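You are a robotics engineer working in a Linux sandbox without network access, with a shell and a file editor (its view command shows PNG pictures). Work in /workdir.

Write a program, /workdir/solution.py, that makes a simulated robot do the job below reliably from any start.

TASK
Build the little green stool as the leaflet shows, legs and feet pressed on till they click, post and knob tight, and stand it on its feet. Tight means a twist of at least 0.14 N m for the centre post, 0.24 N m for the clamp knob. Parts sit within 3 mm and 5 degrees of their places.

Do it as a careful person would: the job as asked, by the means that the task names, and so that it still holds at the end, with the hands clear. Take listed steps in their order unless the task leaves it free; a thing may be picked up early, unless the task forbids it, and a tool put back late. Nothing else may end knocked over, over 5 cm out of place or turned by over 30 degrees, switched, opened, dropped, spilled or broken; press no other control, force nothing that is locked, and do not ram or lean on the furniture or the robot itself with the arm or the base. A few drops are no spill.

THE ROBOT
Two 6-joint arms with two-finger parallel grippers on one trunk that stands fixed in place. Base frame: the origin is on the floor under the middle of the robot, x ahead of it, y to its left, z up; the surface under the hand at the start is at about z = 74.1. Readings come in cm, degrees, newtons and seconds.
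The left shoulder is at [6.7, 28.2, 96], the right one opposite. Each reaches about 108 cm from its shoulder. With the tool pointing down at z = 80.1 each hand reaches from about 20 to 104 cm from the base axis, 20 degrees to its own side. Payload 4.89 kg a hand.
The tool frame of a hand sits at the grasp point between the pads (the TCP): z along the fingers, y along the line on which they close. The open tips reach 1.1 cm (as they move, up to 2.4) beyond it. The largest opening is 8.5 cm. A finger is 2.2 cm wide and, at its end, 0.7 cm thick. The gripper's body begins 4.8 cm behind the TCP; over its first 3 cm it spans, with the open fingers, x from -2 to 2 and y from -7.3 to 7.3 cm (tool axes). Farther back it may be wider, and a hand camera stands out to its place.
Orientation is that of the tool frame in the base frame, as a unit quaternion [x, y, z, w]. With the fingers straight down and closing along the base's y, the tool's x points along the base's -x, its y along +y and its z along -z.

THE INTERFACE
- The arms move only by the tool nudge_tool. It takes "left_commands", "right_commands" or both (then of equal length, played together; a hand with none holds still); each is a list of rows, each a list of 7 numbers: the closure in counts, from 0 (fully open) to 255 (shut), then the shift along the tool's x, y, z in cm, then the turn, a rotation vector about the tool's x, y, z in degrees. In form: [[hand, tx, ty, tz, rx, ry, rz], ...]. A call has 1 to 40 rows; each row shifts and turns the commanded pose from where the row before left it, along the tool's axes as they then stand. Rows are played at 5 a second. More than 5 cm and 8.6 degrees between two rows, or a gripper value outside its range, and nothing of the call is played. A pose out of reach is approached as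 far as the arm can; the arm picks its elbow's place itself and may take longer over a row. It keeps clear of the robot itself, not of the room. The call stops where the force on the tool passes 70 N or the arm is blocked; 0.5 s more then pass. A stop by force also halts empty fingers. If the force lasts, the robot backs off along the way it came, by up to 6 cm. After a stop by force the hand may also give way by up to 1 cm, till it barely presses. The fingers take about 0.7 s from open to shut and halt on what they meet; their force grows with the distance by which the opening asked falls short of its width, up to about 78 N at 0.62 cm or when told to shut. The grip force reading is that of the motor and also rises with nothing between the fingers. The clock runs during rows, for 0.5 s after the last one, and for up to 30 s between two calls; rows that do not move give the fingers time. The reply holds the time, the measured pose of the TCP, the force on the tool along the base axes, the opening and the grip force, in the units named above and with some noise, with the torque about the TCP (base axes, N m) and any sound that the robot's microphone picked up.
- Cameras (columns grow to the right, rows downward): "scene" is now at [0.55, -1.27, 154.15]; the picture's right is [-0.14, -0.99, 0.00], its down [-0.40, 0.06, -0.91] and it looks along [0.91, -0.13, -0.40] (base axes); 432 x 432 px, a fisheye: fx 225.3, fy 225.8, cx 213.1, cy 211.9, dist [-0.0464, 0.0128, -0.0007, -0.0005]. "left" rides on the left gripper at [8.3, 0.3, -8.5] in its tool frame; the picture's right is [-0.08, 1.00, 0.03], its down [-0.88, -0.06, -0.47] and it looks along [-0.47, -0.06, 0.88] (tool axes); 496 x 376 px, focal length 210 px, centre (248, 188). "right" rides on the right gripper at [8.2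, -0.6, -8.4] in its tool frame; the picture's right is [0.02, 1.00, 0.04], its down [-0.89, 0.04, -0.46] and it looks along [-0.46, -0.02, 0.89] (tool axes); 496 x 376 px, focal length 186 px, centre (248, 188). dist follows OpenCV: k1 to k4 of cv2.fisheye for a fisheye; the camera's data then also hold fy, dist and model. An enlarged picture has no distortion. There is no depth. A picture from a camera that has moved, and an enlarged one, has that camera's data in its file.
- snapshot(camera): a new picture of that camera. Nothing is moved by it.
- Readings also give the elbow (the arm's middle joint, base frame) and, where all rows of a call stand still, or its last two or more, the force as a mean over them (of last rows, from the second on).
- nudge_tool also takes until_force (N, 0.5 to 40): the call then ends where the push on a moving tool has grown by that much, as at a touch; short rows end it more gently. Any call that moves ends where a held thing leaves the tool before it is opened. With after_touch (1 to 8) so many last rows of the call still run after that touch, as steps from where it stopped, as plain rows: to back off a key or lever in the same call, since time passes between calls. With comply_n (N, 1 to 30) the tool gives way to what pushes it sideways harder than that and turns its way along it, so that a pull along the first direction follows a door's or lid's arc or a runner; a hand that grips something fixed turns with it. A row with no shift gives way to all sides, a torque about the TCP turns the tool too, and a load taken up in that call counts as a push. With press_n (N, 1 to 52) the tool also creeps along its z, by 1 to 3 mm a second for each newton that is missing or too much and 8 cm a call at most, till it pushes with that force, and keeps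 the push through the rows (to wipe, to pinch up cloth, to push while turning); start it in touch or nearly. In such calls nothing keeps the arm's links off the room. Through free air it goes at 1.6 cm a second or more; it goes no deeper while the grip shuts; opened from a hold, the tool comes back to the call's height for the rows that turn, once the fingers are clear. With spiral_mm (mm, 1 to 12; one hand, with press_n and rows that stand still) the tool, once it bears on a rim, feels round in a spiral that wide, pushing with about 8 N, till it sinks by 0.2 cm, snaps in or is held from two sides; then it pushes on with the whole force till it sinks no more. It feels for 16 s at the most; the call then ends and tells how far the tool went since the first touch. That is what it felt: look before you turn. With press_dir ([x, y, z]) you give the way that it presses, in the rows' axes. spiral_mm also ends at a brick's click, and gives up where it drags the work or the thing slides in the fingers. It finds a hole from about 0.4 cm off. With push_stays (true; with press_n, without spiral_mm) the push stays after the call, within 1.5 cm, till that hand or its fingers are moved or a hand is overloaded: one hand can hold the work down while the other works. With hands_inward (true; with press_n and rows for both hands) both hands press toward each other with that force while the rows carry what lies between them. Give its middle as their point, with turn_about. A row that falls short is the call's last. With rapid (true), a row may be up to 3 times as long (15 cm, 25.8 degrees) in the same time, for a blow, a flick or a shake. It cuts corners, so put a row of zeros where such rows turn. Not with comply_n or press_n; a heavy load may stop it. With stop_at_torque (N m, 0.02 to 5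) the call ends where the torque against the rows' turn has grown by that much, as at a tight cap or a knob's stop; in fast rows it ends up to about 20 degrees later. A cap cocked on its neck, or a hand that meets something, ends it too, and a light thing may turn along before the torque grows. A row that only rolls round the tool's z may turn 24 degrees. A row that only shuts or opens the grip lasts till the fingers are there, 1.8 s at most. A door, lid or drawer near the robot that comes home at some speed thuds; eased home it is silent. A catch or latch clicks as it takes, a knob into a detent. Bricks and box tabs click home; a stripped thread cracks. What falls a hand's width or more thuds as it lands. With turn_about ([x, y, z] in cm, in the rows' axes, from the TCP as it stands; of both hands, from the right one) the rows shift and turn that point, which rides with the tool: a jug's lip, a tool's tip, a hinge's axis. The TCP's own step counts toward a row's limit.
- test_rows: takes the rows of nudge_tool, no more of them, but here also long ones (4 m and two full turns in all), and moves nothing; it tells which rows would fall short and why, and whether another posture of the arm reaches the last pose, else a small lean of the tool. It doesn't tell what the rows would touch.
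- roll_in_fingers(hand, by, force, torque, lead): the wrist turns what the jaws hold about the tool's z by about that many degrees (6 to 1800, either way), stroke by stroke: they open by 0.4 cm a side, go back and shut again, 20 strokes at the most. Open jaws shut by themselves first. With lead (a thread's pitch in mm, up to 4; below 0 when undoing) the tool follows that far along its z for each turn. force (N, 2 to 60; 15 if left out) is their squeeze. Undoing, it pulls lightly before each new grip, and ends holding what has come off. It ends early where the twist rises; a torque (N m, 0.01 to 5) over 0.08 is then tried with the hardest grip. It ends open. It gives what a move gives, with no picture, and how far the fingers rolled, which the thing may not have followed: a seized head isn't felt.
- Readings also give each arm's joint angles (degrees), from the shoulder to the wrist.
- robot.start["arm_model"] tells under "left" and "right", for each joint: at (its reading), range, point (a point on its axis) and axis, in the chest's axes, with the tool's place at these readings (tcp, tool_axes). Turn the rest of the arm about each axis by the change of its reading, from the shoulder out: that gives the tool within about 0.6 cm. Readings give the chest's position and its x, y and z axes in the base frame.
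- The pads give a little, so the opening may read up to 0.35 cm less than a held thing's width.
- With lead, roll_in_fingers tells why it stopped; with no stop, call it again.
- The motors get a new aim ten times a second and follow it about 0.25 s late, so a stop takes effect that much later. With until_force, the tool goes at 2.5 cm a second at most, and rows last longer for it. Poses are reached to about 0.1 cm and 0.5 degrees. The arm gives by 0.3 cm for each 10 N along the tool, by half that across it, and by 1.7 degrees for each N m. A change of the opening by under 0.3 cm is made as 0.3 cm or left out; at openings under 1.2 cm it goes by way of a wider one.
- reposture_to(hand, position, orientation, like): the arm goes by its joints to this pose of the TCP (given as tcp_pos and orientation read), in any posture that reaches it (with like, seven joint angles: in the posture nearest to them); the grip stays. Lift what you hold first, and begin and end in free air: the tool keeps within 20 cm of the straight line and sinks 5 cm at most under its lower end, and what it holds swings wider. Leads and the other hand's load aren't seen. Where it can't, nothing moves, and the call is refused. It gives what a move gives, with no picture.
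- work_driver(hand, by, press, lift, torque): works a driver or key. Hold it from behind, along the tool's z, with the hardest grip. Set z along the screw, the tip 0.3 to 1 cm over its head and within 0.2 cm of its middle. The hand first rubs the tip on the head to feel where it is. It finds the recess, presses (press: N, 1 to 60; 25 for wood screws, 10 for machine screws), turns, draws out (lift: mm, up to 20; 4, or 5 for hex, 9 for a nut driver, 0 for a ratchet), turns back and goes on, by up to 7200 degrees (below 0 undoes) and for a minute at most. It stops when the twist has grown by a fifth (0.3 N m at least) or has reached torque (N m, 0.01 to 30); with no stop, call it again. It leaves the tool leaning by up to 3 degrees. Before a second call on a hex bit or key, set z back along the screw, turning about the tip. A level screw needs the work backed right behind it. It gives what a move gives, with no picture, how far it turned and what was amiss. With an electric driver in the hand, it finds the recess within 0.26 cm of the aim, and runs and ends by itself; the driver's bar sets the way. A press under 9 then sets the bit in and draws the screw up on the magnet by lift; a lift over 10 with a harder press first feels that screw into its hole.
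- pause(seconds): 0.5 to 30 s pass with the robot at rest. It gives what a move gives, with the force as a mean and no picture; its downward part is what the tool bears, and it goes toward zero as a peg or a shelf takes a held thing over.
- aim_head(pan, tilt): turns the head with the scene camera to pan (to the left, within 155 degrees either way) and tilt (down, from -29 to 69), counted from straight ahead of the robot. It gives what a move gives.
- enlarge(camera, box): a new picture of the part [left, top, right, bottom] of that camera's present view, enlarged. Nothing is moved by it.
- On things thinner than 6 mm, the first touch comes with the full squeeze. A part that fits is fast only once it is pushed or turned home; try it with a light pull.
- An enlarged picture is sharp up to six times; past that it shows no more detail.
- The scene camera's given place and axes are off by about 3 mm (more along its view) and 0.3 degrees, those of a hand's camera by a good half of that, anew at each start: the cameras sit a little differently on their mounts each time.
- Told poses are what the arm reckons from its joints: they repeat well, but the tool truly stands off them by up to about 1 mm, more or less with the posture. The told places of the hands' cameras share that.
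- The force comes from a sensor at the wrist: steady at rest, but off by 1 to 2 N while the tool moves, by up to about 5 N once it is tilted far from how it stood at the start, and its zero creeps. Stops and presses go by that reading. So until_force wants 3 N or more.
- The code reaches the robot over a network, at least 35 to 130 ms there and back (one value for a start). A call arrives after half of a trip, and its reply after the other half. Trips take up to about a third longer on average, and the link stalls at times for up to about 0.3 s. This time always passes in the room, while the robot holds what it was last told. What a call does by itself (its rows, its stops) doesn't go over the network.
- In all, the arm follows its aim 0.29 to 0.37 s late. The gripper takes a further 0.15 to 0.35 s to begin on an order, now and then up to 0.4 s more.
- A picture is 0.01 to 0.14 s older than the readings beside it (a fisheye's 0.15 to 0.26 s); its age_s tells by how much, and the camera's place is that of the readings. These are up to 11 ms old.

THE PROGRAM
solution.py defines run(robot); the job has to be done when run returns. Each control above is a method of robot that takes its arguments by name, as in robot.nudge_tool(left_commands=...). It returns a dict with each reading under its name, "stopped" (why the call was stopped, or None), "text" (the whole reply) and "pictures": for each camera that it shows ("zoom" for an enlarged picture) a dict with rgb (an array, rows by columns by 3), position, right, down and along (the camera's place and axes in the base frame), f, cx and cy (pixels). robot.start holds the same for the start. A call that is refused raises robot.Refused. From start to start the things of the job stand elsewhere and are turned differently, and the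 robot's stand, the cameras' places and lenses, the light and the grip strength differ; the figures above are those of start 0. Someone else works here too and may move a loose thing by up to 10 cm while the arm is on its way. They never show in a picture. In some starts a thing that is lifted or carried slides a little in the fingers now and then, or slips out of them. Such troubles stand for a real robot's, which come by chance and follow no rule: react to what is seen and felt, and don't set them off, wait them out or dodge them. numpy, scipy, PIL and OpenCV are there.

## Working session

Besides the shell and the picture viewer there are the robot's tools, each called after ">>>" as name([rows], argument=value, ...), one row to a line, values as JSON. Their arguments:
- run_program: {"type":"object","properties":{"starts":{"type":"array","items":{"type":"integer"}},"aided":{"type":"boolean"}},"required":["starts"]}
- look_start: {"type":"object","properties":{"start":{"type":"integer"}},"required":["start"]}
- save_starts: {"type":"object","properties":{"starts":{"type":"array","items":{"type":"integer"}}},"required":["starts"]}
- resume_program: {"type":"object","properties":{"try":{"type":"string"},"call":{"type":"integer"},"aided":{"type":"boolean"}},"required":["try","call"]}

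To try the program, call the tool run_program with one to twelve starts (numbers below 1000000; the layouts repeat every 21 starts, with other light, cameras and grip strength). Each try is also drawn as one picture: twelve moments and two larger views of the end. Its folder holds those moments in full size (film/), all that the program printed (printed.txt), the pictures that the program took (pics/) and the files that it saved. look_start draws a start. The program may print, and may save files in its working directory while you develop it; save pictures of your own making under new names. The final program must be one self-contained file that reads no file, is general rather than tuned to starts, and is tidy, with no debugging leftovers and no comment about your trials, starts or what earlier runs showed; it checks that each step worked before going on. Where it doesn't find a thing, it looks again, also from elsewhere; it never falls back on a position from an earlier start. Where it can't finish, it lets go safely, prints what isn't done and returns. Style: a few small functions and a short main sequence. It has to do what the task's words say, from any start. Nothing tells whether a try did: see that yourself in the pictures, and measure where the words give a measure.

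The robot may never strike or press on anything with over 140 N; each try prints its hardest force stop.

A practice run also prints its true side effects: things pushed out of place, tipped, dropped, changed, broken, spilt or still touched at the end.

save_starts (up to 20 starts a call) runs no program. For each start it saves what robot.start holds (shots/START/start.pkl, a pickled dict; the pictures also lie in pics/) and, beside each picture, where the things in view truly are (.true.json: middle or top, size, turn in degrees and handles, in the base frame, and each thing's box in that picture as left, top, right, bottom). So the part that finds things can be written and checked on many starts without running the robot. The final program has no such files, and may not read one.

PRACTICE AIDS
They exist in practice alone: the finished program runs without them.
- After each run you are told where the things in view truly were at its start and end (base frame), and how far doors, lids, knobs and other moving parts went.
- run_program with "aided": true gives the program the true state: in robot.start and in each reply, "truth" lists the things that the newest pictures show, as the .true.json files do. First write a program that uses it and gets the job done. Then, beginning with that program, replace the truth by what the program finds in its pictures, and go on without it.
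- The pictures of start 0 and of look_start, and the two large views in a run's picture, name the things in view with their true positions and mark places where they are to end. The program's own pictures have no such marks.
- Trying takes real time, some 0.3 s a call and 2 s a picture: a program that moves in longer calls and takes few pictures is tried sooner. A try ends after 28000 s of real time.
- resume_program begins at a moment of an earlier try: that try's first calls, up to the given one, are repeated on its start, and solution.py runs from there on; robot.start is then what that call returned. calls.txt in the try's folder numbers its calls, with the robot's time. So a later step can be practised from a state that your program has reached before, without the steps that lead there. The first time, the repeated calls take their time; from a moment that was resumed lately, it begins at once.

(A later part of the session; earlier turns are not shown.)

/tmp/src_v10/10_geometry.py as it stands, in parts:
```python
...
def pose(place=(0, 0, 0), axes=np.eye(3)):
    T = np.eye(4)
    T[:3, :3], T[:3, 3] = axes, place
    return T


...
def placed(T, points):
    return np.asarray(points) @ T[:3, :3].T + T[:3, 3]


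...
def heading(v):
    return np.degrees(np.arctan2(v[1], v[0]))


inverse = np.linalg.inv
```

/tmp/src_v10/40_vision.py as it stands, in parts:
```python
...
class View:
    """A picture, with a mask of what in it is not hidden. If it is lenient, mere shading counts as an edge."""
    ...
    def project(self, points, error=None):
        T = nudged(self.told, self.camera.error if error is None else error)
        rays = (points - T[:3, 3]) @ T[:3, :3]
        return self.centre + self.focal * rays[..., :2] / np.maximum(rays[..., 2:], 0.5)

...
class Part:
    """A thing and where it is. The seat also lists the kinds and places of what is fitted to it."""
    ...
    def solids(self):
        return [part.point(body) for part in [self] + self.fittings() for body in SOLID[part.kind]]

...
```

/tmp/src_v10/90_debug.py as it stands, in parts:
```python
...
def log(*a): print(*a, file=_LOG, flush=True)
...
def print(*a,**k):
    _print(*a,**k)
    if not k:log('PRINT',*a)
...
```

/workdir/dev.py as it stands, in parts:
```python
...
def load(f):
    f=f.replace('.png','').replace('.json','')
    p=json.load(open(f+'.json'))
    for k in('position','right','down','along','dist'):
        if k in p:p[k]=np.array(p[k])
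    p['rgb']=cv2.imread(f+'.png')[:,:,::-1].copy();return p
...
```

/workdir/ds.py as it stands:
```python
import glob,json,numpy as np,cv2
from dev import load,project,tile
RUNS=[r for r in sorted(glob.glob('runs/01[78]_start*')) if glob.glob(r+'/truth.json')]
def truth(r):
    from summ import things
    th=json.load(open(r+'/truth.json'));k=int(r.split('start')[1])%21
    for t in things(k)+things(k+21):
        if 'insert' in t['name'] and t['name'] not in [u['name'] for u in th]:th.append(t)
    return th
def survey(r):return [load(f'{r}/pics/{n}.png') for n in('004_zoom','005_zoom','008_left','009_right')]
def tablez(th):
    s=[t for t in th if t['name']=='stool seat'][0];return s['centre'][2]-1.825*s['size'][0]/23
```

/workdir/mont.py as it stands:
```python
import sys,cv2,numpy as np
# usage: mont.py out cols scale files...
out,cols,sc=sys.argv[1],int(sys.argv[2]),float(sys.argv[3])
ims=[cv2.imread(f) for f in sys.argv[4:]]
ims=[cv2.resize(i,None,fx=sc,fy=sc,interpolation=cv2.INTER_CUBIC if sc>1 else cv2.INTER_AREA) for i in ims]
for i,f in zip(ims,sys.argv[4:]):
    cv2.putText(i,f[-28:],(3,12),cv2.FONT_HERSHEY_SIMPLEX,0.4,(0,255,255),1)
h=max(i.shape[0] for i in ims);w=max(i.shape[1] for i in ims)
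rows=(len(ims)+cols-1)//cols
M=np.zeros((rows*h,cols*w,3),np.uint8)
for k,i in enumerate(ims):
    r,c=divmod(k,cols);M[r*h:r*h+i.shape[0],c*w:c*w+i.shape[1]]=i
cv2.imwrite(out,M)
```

```bash
cd /workdir && cat src/50_survey.py
```

```text
# ---------------------------------------------------------------- finding things

CELL = 1 / 3
GRID = np.stack(np.meshgrid(np.arange(48, 124, CELL), np.arange(-84, 72, CELL)), axis=-1)
LYING = turn(Y, 90)
# The ways in which each kind may rest: its axes, the height of its middle over the table,
# the heights at which its colour shows, and the turns about the vertical to be tried.
RESTING = dict(
    seat=[(np.eye(3), 1.83, [1.8], range(0, 180, 6))],
    block=[(np.eye(3), 1.55, [3.1], range(-40, 41, 5))],
    brace=[(np.eye(3), h, [h + 0.3], range(0, 180, 4)) for h in (1.0, 2.2)],
    leg=[(LYING, 1.9, [1.9], range(0, 180, 9))]
    + [(np.eye(3), h, [h - 3, h, h + 3, h + 5.5], [0]) for h in (7.6, 10.3)],
    post=[(LYING, 1.7, [1.7], range(0, 180, 15)), (np.eye(3), 3.8, [2, 4, 6], [0])],
    knob=[(np.eye(3), 1.4, [1.7], [0]), (LYING, 2.1, [2.1], range(0, 180, 30))],
    foot=[(np.eye(3), 1.6, [1.9], [0]), (LYING, 2.1, [2.1], range(0, 180, 30))])
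TURNED_OVER = [(turn(X, 95.5), 9.0, [4, 9, 14], range(0, 360, 7)), (turn(Y, 95.5), 11.5, [4, 11, 18], range(0, 360, 7)),
               (turn(X, 180), 13.7, [14.5], range(0, 180, 6))]
ON_TABLE = (1.5, 1.5, 0.02, 0, 0, 5)


def ramp(value, low, high):
    return np.clip((value - low) / (high - low), 0, 1)


def likeness(colour, tint):
    """From 0 to 1, how well log colours, taken against the table's, match a part's."""
    red, green, blue = np.moveaxis(colour, -1, 0)
    if tint is WHITE:
        return np.minimum(ramp(blue - red, 0.1, 0.28), ramp(green, -0.25, 0.1))
    if tint is BLACK:
        return np.minimum(ramp(blue - red, 0.15, 0.33), ramp(-green, 0.1, 0.45))
    return ramp(colour @ tint, *((0.1, 0.6) if tint is DARK else (0.4, 0.7)))


def footprint(bodies, corner=GRID[0, 0], shape=GRID.shape[:2]):
    mask = np.zeros(shape, 'f4')
    for body in bodies:
        cv2.fillConvexPoly(mask, cv2.convexHull(np.int32((body[:, :2] - corner) / CELL * 8)), 1, shift=3)
    return mask


def template(part):
    """Counts a colour for the part inside its footprint, and against it in a band round that."""
    half = int(np.abs(np.vstack(part.bodies())[:, :2]).max() / CELL) + 6
    inside = footprint(part.bodies(), -half * CELL, (2 * half + 1,) * 2)
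    band = np.abs(ndimage.distance_transform_edt(1 - inside) - 3) < 1.6
    return (inside / inside.sum() - 0.7 * band / band.sum()).astype('f4')


def seat_doubt(seat):
    """How far off the seat may be as it rests on the table, in its own axes."""
    up = np.abs(np.round(seat.pose[2, :3]))
    return np.append(1.5 - 1.48 * up, 8 * up + 0.5 * (1 - up[2]))


def settled(seat, table):
    """The seat or stool, brought to rest on the table on the face that is nearest to being down."""
    up = np.round(seat.pose[2, :3] / np.abs(seat.pose[2, :3]).max() * 0.51)
    up = seat.pose[:3, :3] @ (up - 0.096 * Z * (up[2] == 0))
    level = seat.carried(pose(seat.centre, turn(np.cross(up, Z), angle(up, Z))) @ pose(-seat.centre))
    return level.carried(pose((table - np.vstack(level.solids())[:, 2].min()) * Z))


def stud_shows(post, views):
    """How strongly the views show a grey, ridged stud at the post's upper end."""
    line, total = post.point(np.outer(np.linspace(7.0, 8.7, 20), Z)), 0.0
    for view in views:
        aside = 0.7 * unit(np.cross(post.axis, post.middle - view.told[:3, 3]))
        pixels = view.project(np.array([line - aside, line, line + aside]))
        colour = np.log(view.sample(view.rgb, pixels) + 8)
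        sign = colour @ (-1, 0, 1) + 2 * np.abs(np.gradient(colour[..., 1], axis=1))
        shown = view.sample(view.clear * (1 - view.cover(post.bodies())), pixels).min(0)
        total += shown @ np.clip((sign[1] - sign[::2]).min(0), 0, 0.4)
    return total


def unevenness(cap, views):
    """How uneven the top of a knob or foot looks in each close view that faces it. Its closed end is plain."""
    spots = np.array([(x, y, 1) for x in range(-12, 13) for y in range(-12, 13) if np.hypot(x, y) < 12])
    found = []
    for view in views:
        pixels = view.project(cap.point(spots * (0.1, 0.1, LENGTH[cap.kind] - 0.05)))[None]
        faced = angle(view.told[:3, 3] - cap.middle, cap.axis) < 55
        if faced and np.ptp(pixels, axis=1).max() > 17 and view.sample(view.clear, pixels).min() > 0.9:
            shade = np.log(view.sample(view.rgb, pixels)[0].mean(1) + 8)
            found.append(np.std(shade - spots @ np.linalg.pinv(spots) @ shade))
    return found


def wrong_way_round(part, views):
    if part.kind in CAPS:
        return min(unevenness(part, views), default=0) > 0.2 or max(unevenness(part.reversed(), views), default=1) < 0.1
    return part.kind == 'post' and stud_shows(part.reversed(), views) > stud_shows(part, views)


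def refined(part, views, reach=1.2):
    """A loose part fitted to the views, whichever way round or up suits them."""
    kind = part.kind
    if kind in ('seat', 'leaflet', 'block'):
        return fit(part, views, seat_doubt(part), reach)
    doubt = (5, 5, 5) if kind == 'brace' else (8, 8, 0) if kind in RODS else (15, 15, 0)
    ways = [part, part.reversed()] if kind == 'leg' else [part]
    if kind in CAPS:
        others = [turn(Z, yaw) @ LYING for yaw in range(0, 180, 45)] if part.upright else [np.eye(3)]
        ways += [part.at(pose(part.middle, axes) @ pose(-Z * LENGTH[kind] / 2)) for axes in others]
    if kind == 'leg' and part.upright:  # Its lower end may be sunk in a hole.
        views = [copy.copy(view) for view in views]
        for view in views:
            view.hide([part.middle + lathe((2, -7.5), (2, -4.2))])
    best = max((fit(way, views, (1, 1, 1, *doubt), reach) for way in ways),
               key=lambda way: way.quality + 0.1 * way.upright)
    if wrong_way_round(best, views):
        return fit(best.reversed(), views, (1, 1, 1, *doubt), 0.5)
    return best


def gap(a, b):
    """The least distance between two parts' axes."""
    a, b = (p.point(np.outer(np.linspace(0.1, 0.9, 12), Z) * LENGTH[p.kind]) for p in (a, b))
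    return np.linalg.norm(a[:, None] - b, axis=2).min()


def teeters(leg, block):
    """Whether this is a leg that lies along the very edge of the block's base."""
    if (leg.kind, block.kind) != ('leg', 'block') or leg.upright:
        return False
    leg, base = leg.carried(inverse(block.pose)), block.scale * SOLID['block'][1][:, :2]
    inside = np.ptp(base, axis=0) / 2 - np.abs(leg.point(6 * Z)[:2] - base.mean(0))
    return -0.6 < inside.min() < 1.2 and abs(leg.axis[inside.argmin()]) < 0.5


class Survey:
    """Views of the table from several places, and the search in them."""

    def __init__(self, views, table, scale):
        self.views, self.table, self.scale, self.colours = views, table, scale, []
        for view in views:
            colour = np.log(view.rgb + 8)
            level, seen = (image[90:-75, 45:-75] for image in self.level(view, colour, 0))
            self.colours.append(colour - np.median(level[seen] if seen.any() else colour[0], axis=0))

    def level(self, view, image, height):
        """A view's image as a map of a plane above the table, and where the view sees that plane."""
        pixels = view.project(np.dstack([GRID, np.full(GRID.shape[:2], self.table + height)]))
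        return view.sample(image, pixels), view.sample(view.clear, pixels) > 0.99

    def agreed(self, images, heights):
        """A map of the least that the views' images show at these heights."""
        levels = [self.level(view, image, h) for view, image in zip(self.views, images) for h in heights]
        return np.min([np.where(seen, image, 2) for image, seen in levels], axis=0) % 2

    def guesses(self, kind, known=(), more=()):
        """Rough poses at which all views show the kind's colour in its shape, the best first."""
        images, found, scale = [likeness(colour, TINT[kind]) for colour in self.colours], [], self.scale
        tops = {part.kind: footprint(part.bodies() if part.kind == 'table' else part.solids()[:1]) for part in known}
        low = cv2.erode(tops.get('table', np.ones(GRID.shape[:2])), np.ones((45, 5)))
        low = low * ramp(GRID[..., 0], 122, 110) * (1 - tops.get('leaflet', 0))
        high = cv2.dilate(tops.get('block', 0) + tops.get('seat', 0 * low), np.ones((9, 9)))
        for (axes, middle, heights, yaws), (rise, allowed) in itertools.product([*RESTING[kind], *more],
                                                                                ((0, low), (2, high))):
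            if not allowed.any() or rise and middle > 7:
                continue
            shown = self.agreed(images, np.add(heights, rise))
            parts = [Part(kind, pose(axes=turn(Z, yaw) @ axes) @ pose(-Z * LENGTH[kind] / 2 * scale), scale)
                     for yaw in yaws]
            scores = np.array([cv2.filter2D(shown, -1, template(p), borderType=cv2.BORDER_CONSTANT) for p in parts])
            best = cv2.GaussianBlur(scores.max(0), (0, 0), 0.7)
            for i, j in np.argwhere((best * allowed > 0.22) & (best == ndimage.maximum_filter(best, 7))):
                part = parts[scores[:, i, j].argmax()]
                found.append((best[i, j] * min(allowed[i, j], 1),
                              part.carried(pose([*GRID[i, j], self.table + middle + rise]))))
        return sorted(found, key=lambda guess: -guess[0])

    def sweep(self, kind, near, xs, ys, yaws, rate):
        """A flat, four-sided thing: the pose at which the steps in colour across its edges rate best."""
        corners = SHAPE[kind][0]
        sides = np.roll(corners, -1, axis=0) - corners
        edge = corners + sides * np.linspace(0.04, 0.96, 20)[:, None, None]
        inward = unit(np.roll(sides, -1, axis=0))
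        pairs = np.concatenate([edge + 0.8 * inward, edge - 1.0 * inward]).reshape(-1, 3)
        places, rated = box(near[0] + np.array(xs), near[1] + np.array(ys), [self.table]), []
        for yaw in yaws:
            score = 0
            for view, colour in zip(self.views, self.colours):
                pixels = view.project(places[:, None] + pairs @ turn(Z, yaw).T)
                inner, outer = np.split(view.sample(np.dstack([colour, view.clear]), pixels), 2, axis=1)
                score += rate((inner - outer)[..., :3] * (inner[..., 3:] + outer[..., 3:] > 1.98))
            rated.append((score.max(), yaw, score.argmax()))
        _, yaw, index = max(rated)
        return Part(kind, pose(places[index], turn(Z, yaw)), 1.0)

    def surroundings(self, centre):
        """The leaflet, the table and the two cardboard inserts: the flat tray and the block with holes."""
        def lighter(steps):
            return np.clip(steps @ (-0.6, 0, 1.4), -0.1, 0.3).mean(1)

        def warmer(steps):
            return np.clip(steps @ (1.6, 0, -1.2), -0.2, 0.4).mean(1)

        def different(steps):
            steps = np.clip(steps @ np.array([(1, -1, 0), (0, 0.25, 0), (0, -0.7, 0.7)]).T, -0.05, 0.05)
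            return np.linalg.norm(steps.mean(1), axis=1) + 0.5 * np.linalg.norm(steps, axis=2).mean(1)

        leaflet = self.sweep('leaflet', centre, range(10, 30), range(-15, 16), range(-21, 22, 3), lighter)
        leaflet = refined(leaflet, self.views, 2.0)
        table = self.sweep('table', leaflet.point(-44 * X), range(-7, 8), range(-12, 13), range(-16, 17), warmer)
        self.hide([leaflet])
        block = self.find('block', 1, [table])
        side = -1 if block and block[0].middle[1] < centre[1] else 1
        tray = self.sweep('tray', table.point([20, -32 * side, 0]), range(-10, 12), range(-10, 11), range(-30, 31, 4),
                          different)
        return [leaflet, table, tray] + block

    def hide(self, parts):
        for view in self.views:
            view.hide([body for part in parts for body in part.bodies()])

    @contextlib.contextmanager
    def without(self, parts):
        """Hides these parts for a while."""
        shown = [view.clear for view in self.views]
        self.hide(parts)
        yield
        for view, clear in zip(self.views, shown):
            view.clear = clear

    def find_seat(self, last):
        """The seat with all that is fitted to it: where it was last, or else anywhere."""
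        seat = refined(last, self.views, 1.5)
        if seat.quality < 0.5:
            whole = last.due is None
            ways = [last.at(pose(guess.middle, turn(Z, yaw)) @ moved(guess.pose, -guess.middle))
                    for _, guess in self.guesses('seat', more=TURNED_OVER * whole)[:8] for yaw in (0, 180)]
            ways = [refined(way, self.views, 2.0) for way in ways if whole or way.pose[:3, 0] @ last.pose[:3, 0] > 0]
            seat = max([seat] + ways, key=lambda way: way.quality)
        if seat.quality < 0.3:
            raise Failed('the seat is not to be seen')
        return seat

    def find(self, kind, count, known, places=()):
        """Up to count things of this kind, on the table or at these places. They are hidden from the further search."""
        if not count:
            return []
        guesses = self.guesses(kind, known)[:4 * count + 5] + [(0.22, Part(kind, T, self.scale)) for T in places]
        fitted, found = [(score, refined(part, self.views)) for score, part in guesses], []
        for score, part in sorted(fitted, key=lambda pair: -pair[0] * pair[1].quality):
            if len(found) < count and all(gap(part, other) > 1.9 for other in found):
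                part = refined(part, self.views, 0.6) if found else part
                part.quality *= score
                if part.quality > 0.1:
                    found.append(part)
                    self.hide([part] * (kind != 'block'))
                    part.pose = moved(part.pose, max(self.table - np.vstack(part.solids())[:, 2].min(), 0) * Z)
        return found

    def find_loose(self, seat, fixed, held):
        """The parts that are neither fitted nor held. What else has their colour is hidden from the search."""
        found = []
        self.hide(seat.fittings())
        for kind in ('brace', 'leg', 'post', 'knob', 'foot'):
            with self.without(found + [part for part in fixed + [seat] if TINT.get(part.kind) is TINT[kind]]):
                found += self.find(kind, len(seat.vacant(kind)) - held.count(kind), fixed + [seat],
                                   [seat.place(at) for at in seat.vacant(kind) if kind == seat.due])
        return found
```

```bash
cd /workdir && ls runs/056_start110/pics | sed -n 20,60p | tr '\n' ' '; cat t20.py | head -40; cat runs/056_start110/pics/$(ls runs/056_start110/pics | grep json | sed -n 24p)
```

```text
011_right.png 015_left.json 015_left.png 017_left.json 017_left.png 021_right.json 021_right.png 024_right.json 024_right.png 026_right.json 026_right.png 029_zoom.json 029_zoom.png 030_zoom.json 030_zoom.png 032_left.json 032_left.png 033_right.json 033_right.png 040_left.json 040_left.png 041_zoom.json 041_zoom.png 044_zoom.json 044_zoom.png 045_zoom.json 045_zoom.png 047_left.json 047_left.png 048_right.json 048_right.png 052_zoom.json 052_zoom.png 054_zoom.json 054_zoom.png 072_zoom.json 072_zoom.png 074_zoom.json 074_zoom.png 088_zoom.json 088_zoom.png from vt import *
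import pickle
class Rb:start={}
g=Rig(Rb)
def put(a,T):g.state[a.name+'_tcp_pos']=T[:3,3];g.state[a.name+'_orientation']=Rotation.from_matrix(T[:3,:3]).as_quat()
for a in g.arms:put(a,a.rest)
d=pickle.load(open(sys.argv[1],'rb'));seat=Part(*d['seat']);fixed=[Part(*p) for p in d['fixed']];loose=[Part(*p) for p in d['loose']]
if __name__=='__main__':
  for p in fixed:print(p.kind,p.pose[:3,3],heading(p.pose[:3,0]))
  print(fixed[0].bodies())
  for part in [p for p in loose if p.kind==sys.argv[2]]:
    things=fixed+[p for p in loose if p is not part]+[seat];ob={t:Obstacles([t]) for t in things};res=[]
    for cost,T,w in grasps(part):
        for arm in g.arms:
            ps=[moved(T,.9*Z),backed(T,4),backed(T,7.5)]
            if all(arm.reaches(P,.3) for P in ps):
                balls=np.vstack([arm.balls(P,w) for P in ps]);m={t:(o.clearance(balls[:,:3])-balls[:,3]) for t,o in ob.items()};t=min(m,key=lambda t:m[t].min())
                res.append((m[t].min(),t.kind,m[t].argmin()%(len(balls)//3),arm.name,cost,T[:3,3],T[:3,2],w))
    print(part.middle,len(res))
    for r in sorted(res,key=lambda r:-r[0])[:8]:print(*[np.round(x,2) if not isinstance(x,str) else x for x in r])
{"position": [81.87, 29.19, 118.88], "right": [0.9981, -0.0607, 0.0111], "down": [-0.0612, -0.9965, 0.0575], "along": [0.0076, -0.0581, -0.9983], "f": 209.7, "cx": 248.0, "cy": 188.0, "age_s": 0.048}
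```

```bash
cd /workdir && for d in runs/05[1356]_*; do grep -H -B7 "Mishap: the fingers met" $d/log.txt | grep -E "GRASP|until_force|Mishap" | cut -c1-190 | sed 's/stopped in row.*/STOP/; s/log.txt//; s/runs.//' ; done
```

```text
051_start72/-  #257 t440 {'until_force': 5} R10 [89.2, -1.65, 79.62] F[-1.0, 1.1, 0.8] Mz-0.07 op4.88/0 q7=-23 STOP
051_start72/-  #261 t446 {'until_force': 9} R7 [89.19, -1.66, 79.6] F[-0.9, 0.4, 1.9] Mz-0.08 op4.88/0 q7=-24 STOP
051_start72/:PRINT Mishap: the fingers met something beside the leg.
051_start72/-  #277 t476 {'until_force': 5} R10 [90.9, -0.18, 79.92] F[-0.8, 2.0, 2.0] Mz-0.17 op4.84/0 q7=-23 STOP
051_start72/-  #281 t482 {'until_force': 9} R8 [91.03, -0.11, 79.9] F[-0.8, 1.4, 1.7] Mz-0.13 op4.84/0 q7=-23 STOP
051_start72/:PRINT Mishap: the fingers met something beside the leg.
051_start75/-  #246 t482 {'until_force': 5} R10 [88.95, -26.92, 77.69] F[-0.1, 1.1, 1.8] Mz0.05 op7.63/0 q7=163 STOP
051_start75/-  #250 t489 {'until_force': 9} R10 [89.0, -26.85, 77.67] F[1.1, 0.8, 2.0] Mz0.07 op7.63/0 q7=163 STOP
051_start75/:PRINT Mishap: the fingers met something beside the post.
051_start75/-  #275 t544 {'until_force': 5} R14 [84.81, -24.68, 77.69] F[0.4, 1.1, -0.1] Mz-0.01 op4.32/0 q7=45 STOP
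051_start75/-  #279 t550 {'until_force': 9} R9 [85.08, -24.63, 77.64] F[0.1, 0.1, 1.7] Mz-0.01 op4.35/0 q7=45 STOP
051_start75/:PRINT Mishap: the fingers met something beside the post.
053_start96/-  #671 t1163 {'until_force': 5} R10 [69.7, -37.39, 76.78] F[0.3, 0.6, 0.1] Mz-0.06 op5.18/0 q7=-143 STOP
053_start96/-  #675 t1168 {'until_force': 9} R4 [69.67, -37.39, 76.78] F[-0.3, 0.5, 0.3] Mz-0.04 op5.18/0 q7=-143 STOP
053_start96/:PRINT Mishap: the fingers met something beside the foot.
055_start95/-  #63 t114 {'until_force': 5} L10 [70.26, 27.58, 79.83] F[0.1, -1.1, 0.6] Mz0.02 op4.36/0 q7=127 STOP
055_start95/-  #67 t120 {'until_force': 9} L8 [70.29, 27.56, 79.8] F[-0.3, -1.3, 1.2] Mz0.0 op4.36/0 q7=127 STOP
055_start95/:PRINT Mishap: the fingers met something beside the post.
056_start107/-  #154 t268 {'until_force': 5} L10 [77.8, 27.28, 79.9] F[0.2, -0.6, 1.2] Mz0.0 op4.85/0 q7=-86 STOP
056_start107/-  #158 t274 {'until_force': 9} L8 [77.8, 27.31, 79.88] F[-0.3, -0.6, 1.6] Mz0.0 op4.85/0 q7=-87 STOP
056_start107/:PRINT Mishap: the fingers met something beside the leg.
056_start107/-  #216 t367 {'until_force': 5} L10 [77.75, 27.38, 79.89] F[-0.1, -0.2, 0.3] Mz-0.01 op4.85/0 q7=-87 STOP
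056_start107/-  #220 t373 {'until_force': 9} L8 [77.73, 27.41, 79.88] F[-1.5, -0.8, 1.9] Mz0.0 op4.85/0 q7=-86 STOP
056_start107/:PRINT Mishap: the fingers met something beside the leg.
056_start107/-  #252 t431 {'until_force': 5} L10 [77.85, 27.42, 79.93] F[-0.9, -0.6, 1.5] Mz0.0 op4.85/0 q7=-86 STOP
056_start107/-  #256 t436 {'until_force': 9} L8 [77.86, 27.42, 79.88] F[-0.9, -0.5, 1.6] Mz0.0 op4.85/0 q7=-86 STOP
056_start107/:PRINT Mishap: the fingers met something beside the leg.
056_start108/-  #98 t185 {'until_force': 5} L10 [79.54, -0.29, 77.79] F[-0.6, -0.1, 1.4] Mz0.0 op4.32/0 q7=-114 STOP
056_start108/-  #102 t190 {'until_force': 9} L6 [79.52, -0.29, 77.77] F[0.3, -0.3, 0.6] Mz-0.01 op4.32/0 q7=-114 STOP
056_start108/:PRINT Mishap: the fingers met something beside the post.
056_start110/-  #63 t112 {'until_force': 5} L10 [72.59, 29.02, 78.35] F[0.3, 0.3, 1.4] Mz0.02 op4.4/0 q7=88 STOP
056_start110/-  #67 t117 {'until_force': 9} L6 [72.62, 29.01, 78.34] F[-0.4, 0.0, 1.1] Mz0.0 op4.4/0 q7=88 STOP
056_start110/:PRINT Mishap: the fingers met something beside the post.
```

```bash
cd /workdir && sed -n 1,110p src/40_vision.py; cat vt.py | head -30; grep -n "enlarge" runs/056_start110/calls.txt | sed -n 8,14p; sed -n 140,200p src/60_planning.py
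```

```text
# ---------------------------------------------------------------- seeing

def nudged(T, change, about=(0, 0, 0)):
    """The pose, shifted and turned by six numbers in its own axes."""
    R = Rotation.from_rotvec(change[3:6], degrees=True).as_matrix()
    return T @ pose(change[:3] + about - R @ about, R)


def camera_pose(picture):
    return pose(picture['position'], np.stack([picture[k] for k in ('right', 'down', 'along')], axis=1))


class Camera:
    """A camera, and how far it truly sits from its told place."""

    def __init__(self, rig, name, arm=None):
        self.rig, self.name, self.arm, self.error = rig, name, arm, np.zeros(6)
        self.doubt = np.array([0.3, 0.3, 0.5, 0.3, 0.3, 0.3]) * (0.55 if arm else 1)
        self.lens = rig.call('snapshot', camera=name)['pictures'][name]
        self.mount = inverse(self.carrier()) @ camera_pose(self.lens)

    def carrier(self):
        return self.arm.pose if self.arm else np.eye(4)

    def look(self, hidden=(), point=None, radius=None):
        """A new view, with the arms and these parts hidden: all that the camera sees, or enlarged round a point."""
        if point is None:
            picture = self.rig.call('snapshot', camera=self.name)['pictures'][self.name]
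        else:
            picture = self.rig.call('enlarge', camera=self.name, box=self.window(point, radius))['pictures']['zoom']
        view, bodies = View(picture, self), [body for part in hidden for body in part.bodies()]
        for arm in self.rig.arms:
            hand = [placed(arm.pose, body) for body in fingers(arm.reading('opening'))]
            if arm is self.arm:
                view.hide(hand)
            else:
                bodies += hand + [ball[:3] + ball[3] * BALL for ball in arm.balls(arm.pose, OPEN) if ball[3] > 2]
        view.hide([body for body in bodies if placed(inverse(view.told), body)[:, 2].min() > 2])
        return view

    def window(self, point, radius):
        lens, size = self.lens, np.array(self.lens['rgb'].shape[1::-1])
        ray = placed(inverse(self.carrier() @ self.mount), point)
        depth = max(ray[2], 1)
        if lens.get('model') == 'fisheye':
            depth = np.linalg.norm(ray) * np.sinc(angle(ray, Z) / 180)
        half = size / 2 * np.clip(2 * radius * lens['f'] / depth / size.min(), 0.2, 1)
        middle = np.clip(lens['f'] * ray[:2] / depth + (lens['cx'], lens['cy']), half, size - half)
        return [int(round(v)) for v in (*(middle - half), *(middle + half))]


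class View:
    """A picture, with a mask of what in it is not hidden. If it is lenient, mere shading counts as an edge."""

    lenient = False

    def __init__(self, picture, camera):
        self.camera, self.told = camera, camera_pose(picture)
        self.focal, self.centre = picture['f'], np.array([picture['cx'], picture['cy']]) - 0.5
        self.rgb = cv2.GaussianBlur(np.asarray(picture['rgb'], 'f4'), (0, 0), 0.8)
        self.clear = np.ones(self.rgb.shape[:2], 'f4')

    def project(self, points, error=None):
        T = nudged(self.told, self.camera.error if error is None else error)
        rays = (points - T[:3, 3]) @ T[:3, :3]
        return self.centre + self.focal * rays[..., :2] / np.maximum(rays[..., 2:], 0.5)

    def sample(self, image, pixels):
        return cv2.remap(image, pixels.astype('f4'), None, cv2.INTER_LINEAR)

    def cover(self, bodies):
        mask = np.zeros(self.clear.shape, 'f4')
        for body in bodies:
            cv2.fillConvexPoly(mask, cv2.convexHull(np.int32(8 * self.project(body))), 1, shift=3)
        return mask

    def hide(self, bodies):
        self.clear = self.clear * (1 - cv2.dilate(self.cover(bodies), np.ones((5, 5))))

    def outline(self, bodies, clear):
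        """Points on the bodies' common outline that the view shows, and its normals there."""
        points, normals = [], []
        for body in bodies:
            pixels = self.project(body)
            ring = cv2.convexHull(pixels.astype('f4'), returnPoints=False)[:, 0]
            ring = np.append(ring, ring[0])
            sides = np.diff(pixels[ring], axis=0)
            along = np.append(0, np.cumsum(np.linalg.norm(sides, axis=1)))
            at = np.linspace(0, along[-1], int(np.clip(along[-1] / 4, 12, 240)), endpoint=False)
            points.append(np.stack([np.interp(at, along, c) for c in body[ring].T], axis=1))
            normals.append(unit(sides[np.searchsorted(along, at, 'right') - 1])[:, ::-1] * (1, -1))
        points, normals = np.vstack(points), np.vstack(normals)
        near = self.project(points)[:, None] + normals[:, None] * np.array([[3], [-3]])
        shown = (self.sample(self.cover(bodies), near)[:, 0] < 0.1) & (self.sample(clear, near).min(1) > 0.9)
        return points[shown], normals[shown]

    def edges(self, part, reach):
        """Seeks the outline within reach: its points and normals, the edges found, and their weights."""
        clear = self.clear * (1 - self.cover(part.trim()))
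        points, normals = self.outline(part.bodies(), clear)
        if not len(points):
            return points, normals, normals, np.zeros(0)
        pixels, each = self.project(points), np.arange(len(points))
        span = int(np.clip(reach * self.focal / np.linalg.norm(points.mean(0) - self.told[:3, 3]), 3, 60))
        steps = np.arange(-span - 3, span + 4)
        line = pixels[:, None] + normals[:, None] * steps[:, None]
        rgb, clear = self.sample(self.rgb, line), self.sample(clear, line) > 0.99
        colour = np.log(rgb + 8)
        jump = (colour[:, :-6] + colour[:, 1:-5] - colour[:, 5:-1] - colour[:, 6:]) / 2
import glob,json,sys,time
exec(''.join(open(f).read() for f in sorted(glob.glob('src/[1-8]*.py'))))
from ds import RUNS,truth,tablez,load,tile
np.set_printoptions(precision=2,suppress=True,linewidth=220)
NAMES={'stool leg':'leg','centre post':'post','clamp knob':'knob','rubber foot':'foot','cross brace':'brace','stool seat':'seat'}
class Cam:
    def __init__(s,r,name):
        s.name=name;s.arm=name!='scene';s.error=np.zeros(6);s.doubt=np.array([.3,.3,.5,.3,.3,.3])*(.55 if s.arm else 1)
        if s.arm:
            import re
            l=[x for x in open(r+'/log.txt') if x.startswith('  #7 ')][0];p=eval(re.search(name[0].upper()+r'\d+ (\[.*?\])',l)[1]);sd=1 if name=='left' else -1
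            s.mount=inverse(pose(p,frame([0,sd*np.sin(.42),-np.cos(.42)],sd*Y)))@camera_pose(load(r+'/pics/'+('008_left' if sd>0 else '009_right')))
    def view(s,f,w=8.5):
        v=View(load(f),s)
        if s.arm:v.hide([placed(v.told@inverse(s.mount),b) for b in fingers(w)])
        return v
def dataset(r):
    C={n:Cam(r,n) for n in('scene','left','right')};P=[f for f in sorted(glob.glob(r+'/pics/*.png')) if '/000_' not in f][1:]
    sv=[C['scene'].view(P[0]),C['scene'].view(P[1]),C['left'].view(P[3]),C['right'].view(P[4])]
    cal=[C['right' if 'right' in f else 'left'].view(f) for f in P[5:10]]
    idx=json.load(open(r+'/index.json'))[5:] if glob.glob(r+'/index.json') else []
    th=truth(r);seat=[t for t in th if t['name']=='stool seat'][0]
    close=[([t for t in th if t['centre']==c][0],[C['left' if c[1]>seat['centre'][1] else 'right'].view(f,5.2) for f in P[10+2*i:12+2*i]]) for i,(n,c,_) in enumerate(idx)]
    return C,sv,cal,close,th,seat
def draw(v,parts,mask=True):
    im=np.clip(v.rgb[:,:,::-1]*1.3,0,255).astype('u1').copy()
    if mask:cv2.drawContours(im,cv2.findContours((v.clear<.5).astype('u1'),cv2.RETR_LIST,1)[0],-1,(255,255,0),1)
    for p in parts:
        for u in v.project(v.outline(p.bodies(),v.clear)[0]):cv2.circle(im,tuple(np.int32(u*8+4)),4,(255,0,255),-1,shift=3)
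    return im
43:43 75.1 s enlarge
45:45 76.8 s enlarge
58:58 102.8 s enlarge
60:60 104.5 s enlarge
71:71 123.3 s enlarge
72:72 123.4 s enlarge
78:78 140.8 s enlarge
                   for pitch in (0, 18, -18) for end in np.linspace(tips, LENGTH[held.kind], 6)[:3]]
    elif slant > 150 and held.kind in RODS:
        across = frame(np.cross(held.axis, Y), held.axis)
        options = [backed(pose(held.point(share * LENGTH[held.kind] * Z), across), 1.2) for share in (0.5, 0.65)]
    own = hand_balls(np.eye(4), 2.0)

    def room(other):
        return (np.linalg.norm(own[:, None, :3] - other[:, :3], axis=2) - own[:, 3:] - other[:, 3]).min()

    return [T for T in options if room(hand_balls(T, width + SLACK)) > 0.25]


def choose_grasp(arms, parts, things, places):
    """One of the parts, and an arm, a pose and an opening to take it with, so that it is soon ready to be fitted."""
    obstacles = {part: Obstacles([thing for thing in things if thing is not part] + part.fittings()) for part in parts}

    def surcharge(part, arm, T, width):
        cost = obstacles[part].arm_cost(arm, [moved(T, 0.9 * Z), backed(T, 4), backed(T, 7.5)], width)
        if cost == np.inf or not places:
            return cost
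        closing = np.arange(min(WIDTH[part.kind], width - 0.7), width, 0.5)
        cost = max(cost, obstacles[part].cost(np.vstack([hand_balls(moved(T, 0.9 * Z), w) for w in closing])))
        held = gripped(part, T)
        if can_fit(arm, held, places):
            return cost
        swung = held.carried(moved(T, Z)).point(np.outer((0, 0.5, 1), Z) * LENGTH[part.kind])
        cost += min(obstacles[part].cost(np.insert(swung, 3, 0.5, axis=1)), 25)
        seconds = second_grasps(held)
        if any(can_fit(arm.other, gripped(held, second), places) for second in seconds):
            return cost + 0.7 + 3 / len(seconds)
        return cost + 6 + angle(held.axis, -Z) / 6 * (part.kind not in RODS)

    present = {arm: arm.pose for arm in arms}
    options = [(cost + np.hypot(*(T[:2, 3] - arm.base[:2])) / 50 + min(np.abs(T - present[arm])[:3, :3].max(), 0.3),
                part, arm, T, width) for part in parts for cost, T, width in grasps(part) for arm in arms]
    return cheapest(options, surcharge, f'take a {parts[0].kind}')


class Landing(Obstacles):
    """The bare part of the table, as a place to set things down on."""

    SPOTS = GRID[::3, ::3]

    def __init__(self, parts):
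        super().__init__(parts)
        table = next(part for part in parts if part.kind == 'table')
        top = np.pad(footprint(table.bodies())[1:-1, 1:-1], 1)
        bare = top * (1 - footprint([body for part in parts if part is not table for body in part.solids()]))
        self.free, self.inland = (CELL * ndimage.distance_transform_edt(area)[::3, ::3] for area in (bare, top))
        self.height = table.middle[2]

    def distance(self, point):
        return np.linalg.norm(self.SPOTS - point[:2], axis=2)

    def put(self, part, spot):
        rise = self.height - np.vstack(part.solids())[:, 2].min()
        return part.carried(pose([*(spot - part.centre[:2]), rise]))

    def places(self, part, toll):
        """Good spots for the part as it is turned, each with its cost; toll is a map of further costs."""
        shape = footprint(part.solids(), part.centre[:2] - 18, (109, 109))
```

```bash
cd /workdir && cat > t27.py <<'E'
from vt import *
import pickle,re,os
# overlay of model solids on the close-ups before each snag
ims=[]
for r in sys.argv[1:]:
    L=open(r+'/log.txt').read().splitlines()
    pics=[f for f in sorted(glob.glob(r+'/pics/*_zoom.png'))]
    enl=[(i,int(re.search(r'#(\d+)',l)[1]),l.split()[-1]) for i,l in enumerate(L) if ' enlarge ' in l]
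    assert len(enl)==len(pics),(len(enl),len(pics))
    for i,l in enumerate(L):
        if 'Mishap: the fingers met' in l:
            k=max(j for j,e in enumerate(enl) if e[0]<i)
            st=max(f for f in glob.glob(r+'/state*.pkl') if int(f[-8:-4])<=enl[k][1])
            d=pickle.load(open(st,'rb'));fixed=[Part(*p) for p in d['fixed']]+[Part(*d['seat'])]
            g=[x for x in L[:i] if x.startswith('GRASP')][-1];print(r,g,L[i-1][:80])
            for j in (k-1,k):
                class C:error=d['err'][1+(enl[j][2]=='right')]
                v=View(load(pics[j][:-4]),C)
                im=np.clip(v.rgb[:,:,::-1]*1.3,0,255).astype('u1').copy()
                for p in fixed:
                    if p.kind in('block','tray','seat'):
                        for b in p.solids():cv2.polylines(im,[cv2.convexHull(np.int32(v.project(b)))],True,(255,0,255),1)
                ims.append(im)
            break
cv2.imwrite('/tmp/m.png',np.vstack([np.hstack(ims[i:i+4]) for i in range(0,len(ims),4)]))
E
python t27.py runs/056_start110 runs/055_start95 runs/056_start107 runs/056_start108
```

```text
runs/056_start110 GRASP left post [72.51 28.97 76.79] [-0.   -0.03 -1.  ] w4.3 held [ 1.1  -0.    1.24]   #67 t117 {'until_force': 9} L6 [72.62, 29.01, 78.34] F[-0.4, 0.0, 1.1] Mz0.0 o
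runs/055_start95 GRASP left post [70.24 27.66 77.75] [-0.01  0.01 -1.  ] w4.3 held [ 3.44 -0.    1.23]   #67 t120 {'until_force': 9} L8 [70.29, 27.56, 79.8] F[-0.3, -1.3, 1.2] Mz0.0 o
runs/056_start107 GRASP left leg [77.75 27.33 77.86] [ 0.   -0.01 -1.  ] w4.8 held [ 7.22 -0.    1.01]   #158 t274 {'until_force': 9} L8 [77.8, 27.31, 79.88] F[-0.3, -0.6, 1.6] Mz0.0 
runs/056_start108 GRASP left post [79.51 -0.28 76.31] [-0. -0. -1.] w4.3 held [1.99 0.   1.23]   #102 t190 {'until_force': 9} L6 [79.52, -0.29, 77.77] F[0.3, -0.3, 0.6] Mz-0.0
```

View /tmp/m.png

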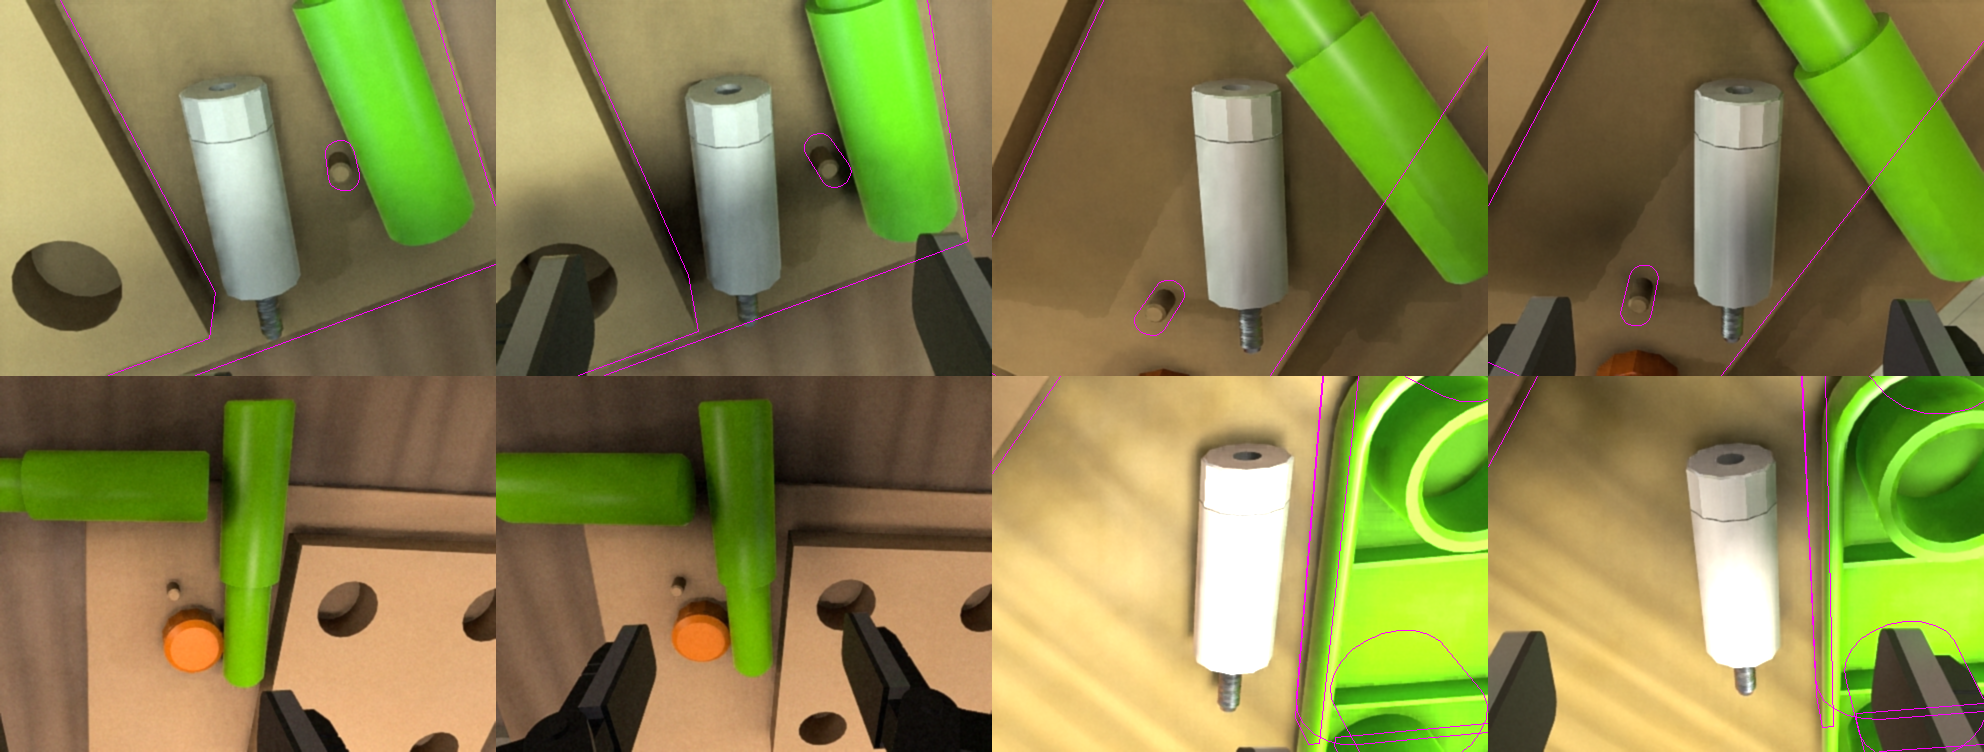

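```bash
cd /workdir && cat > t28.py <<'E'
from vt import *
import pickle,re
for r in sorted(glob.glob('runs/0[45][0-9]_*')):
    fs=sorted(glob.glob(r+'/state*.pkl'))
    if len(fs)<2 or 'state0004' not in fs[0]:continue
    d=pickle.load(open(fs[-1],'rb'));fixed=[Part(*p) for p in d['fixed']]
    b=[p for p in fixed if p.kind=='block']
    if not fixed:continue
    t=[p for p in fixed if p.kind=='table'][0]
    print(r[5:],[(placed(inverse(t.pose),p.middle).round(0)[:2],round(heading(p.pose[:3,0])-heading(t.pose[:3,0]))) for p in b],end='; ')
E
python t28.py; python mont.py /tmp/m.png 1 1 runs/056_start107/v00{28,40}_survey.jpg
```

```text
042_start59 [(array([25., 31.]), -5)]; 042_start60 [(array([24., 30.]), 6)]; 042_start61 [(array([23., 30.]), 7)]; 042_start62 [(array([23., 32.]), 12)]; 042_start63 [(array([22., 28.]), -5)]; 042_start64 [(array([25., 29.]), 13)]; 042_start65 [(array([26., 30.]), 2)]; 042_start66 [(array([24., 29.]), 8)]; 042_start68 [(array([27., 29.]), 8)]; 042_start69 [(array([27., 30.]), -5)]; 042_start70 [(array([23., 31.]), 13)]; 047_start69 [(array([27., 30.]), -5)]; 048_start61 [(array([23., 30.]), 7)]; 049_start62 [(array([23., 32.]), 12)]; 050_start61 [(array([23., 30.]), 7)]; 051_start71 [(array([24., 29.]), 13)]; 051_start72 []; 051_start73 [(array([26., 31.]), 8)]; 051_start74 [(array([25., 33.]), 6)]; 051_start75 [(array([24., 31.]), -10)]; 051_start76 [(array([23., 30.]), -2)]; 051_start77 [(array([25., 31.]), 3)]; 051_start78 [(array([23., 31.]), 8)]; 051_start79 [(array([26., 31.]), -1)]; 051_start80 [(array([25., 31.]), -4)]; 051_start81 [(array([25., 30.]), 6)]; 051_start82 [(array([23., 30.]), 6)]; 052_start82 [(array([23., 30.]), 6)]; 053_start103 [(array([23., 30.]), 6)]; 053_start83 [(array([23., 32.]), 12)]; 053_start84 [(array([22.,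 29.]), -6)]; 053_start85 [(array([23., 29.]), 15)]; 053_start86 [(array([27., 30.]), 2)]; 053_start87 [(array([25., 30.]), 6)]; 053_start88 [(array([24., 30.]), 2)]; 053_start89 [(array([27., 29.]), 8)]; 053_start90 [(array([27., 30.]), -5)]; 053_start91 [(array([22., 32.]), 14)]; 053_start92 [(array([24., 29.]), 13)]; 053_start96 [(array([24., 31.]), -10)]; 054_start96 [(array([24., 31.]), -10)]; 055_start100 [(array([25., 30.]), 0)]; 055_start84 [(array([22., 29.]), -6)]; 055_start85 [(array([24., 28.]), 15)]; 055_start87 [(array([25., 30.]), 7)]; 055_start91 [(array([22., 32.]), 14)]; 055_start93 [(array([25., 29.]), 6)]; 055_start94 [(array([26., 31.]), 8)]; 055_start95 [(array([25., 33.]), 6)]; 055_start96 [(array([25., 31.]), -11)]; 055_start97 [(array([23., 30.]), -2)]; 055_start98 [(array([25., 31.]), 3)]; 055_start99 [(array([25., 31.]), 7)]; 056_start101 [(array([25., 30.]), -5)]; 056_start102 [(array([25., 31.]), 5)]; 056_start104 [(array([22., 31.]), 12)]; 056_start105 [(array([24., 29.]), -7)]; 056_start106 [(array([25., 29.]), 13)]; 056_start107 []; 056_start108 [(array([25., 30.]), 7)]; 056_start109 [(array([26., 31.]), 0)]; 056_start110 [(array([27., 30.]), 8)]; 056_start111 [(array([26., 30.]), -5)]; 056_start112 [(array([23., 32.]), 14)]; 056_start113 [(array([25., 29.]), 12)]; [ WARN:0@0.007] global loadsave.cpp:275 findDecoder imread_('runs/056_start107/v0028_survey.jpg'): can't open/read file: check file path/integrity
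[ WARN:0@0.007] global loadsave.cpp:275 findDecoder imread_('runs/056_start107/v0040_survey.jpg'): can't open/read file: check file path/integrity
Traceback (most recent call last):
  File "/workdir/mont.py", line 5, in <module>
    ims=[cv2.resize(i,None,fx=sc,fy=sc,interpolation=cv2.INTER_CUBIC if sc>1 else cv2.INTER_AREA) for i in ims]
         ~~~~~~~~~~^^^^^^^^^^^^^^^^^^^^^^^^^^^^^^^^^^^^^^^^^^^^^^^^^^^^^^^^^^^^^^^^^^^^^^^^^^^^^^
cv2.error: OpenCV(4.12.0) /io/opencv/modules/imgproc/src/resize.cpp:4208: error: (-215:Assertion failed) !ssize.empty() in function 'resize'
```

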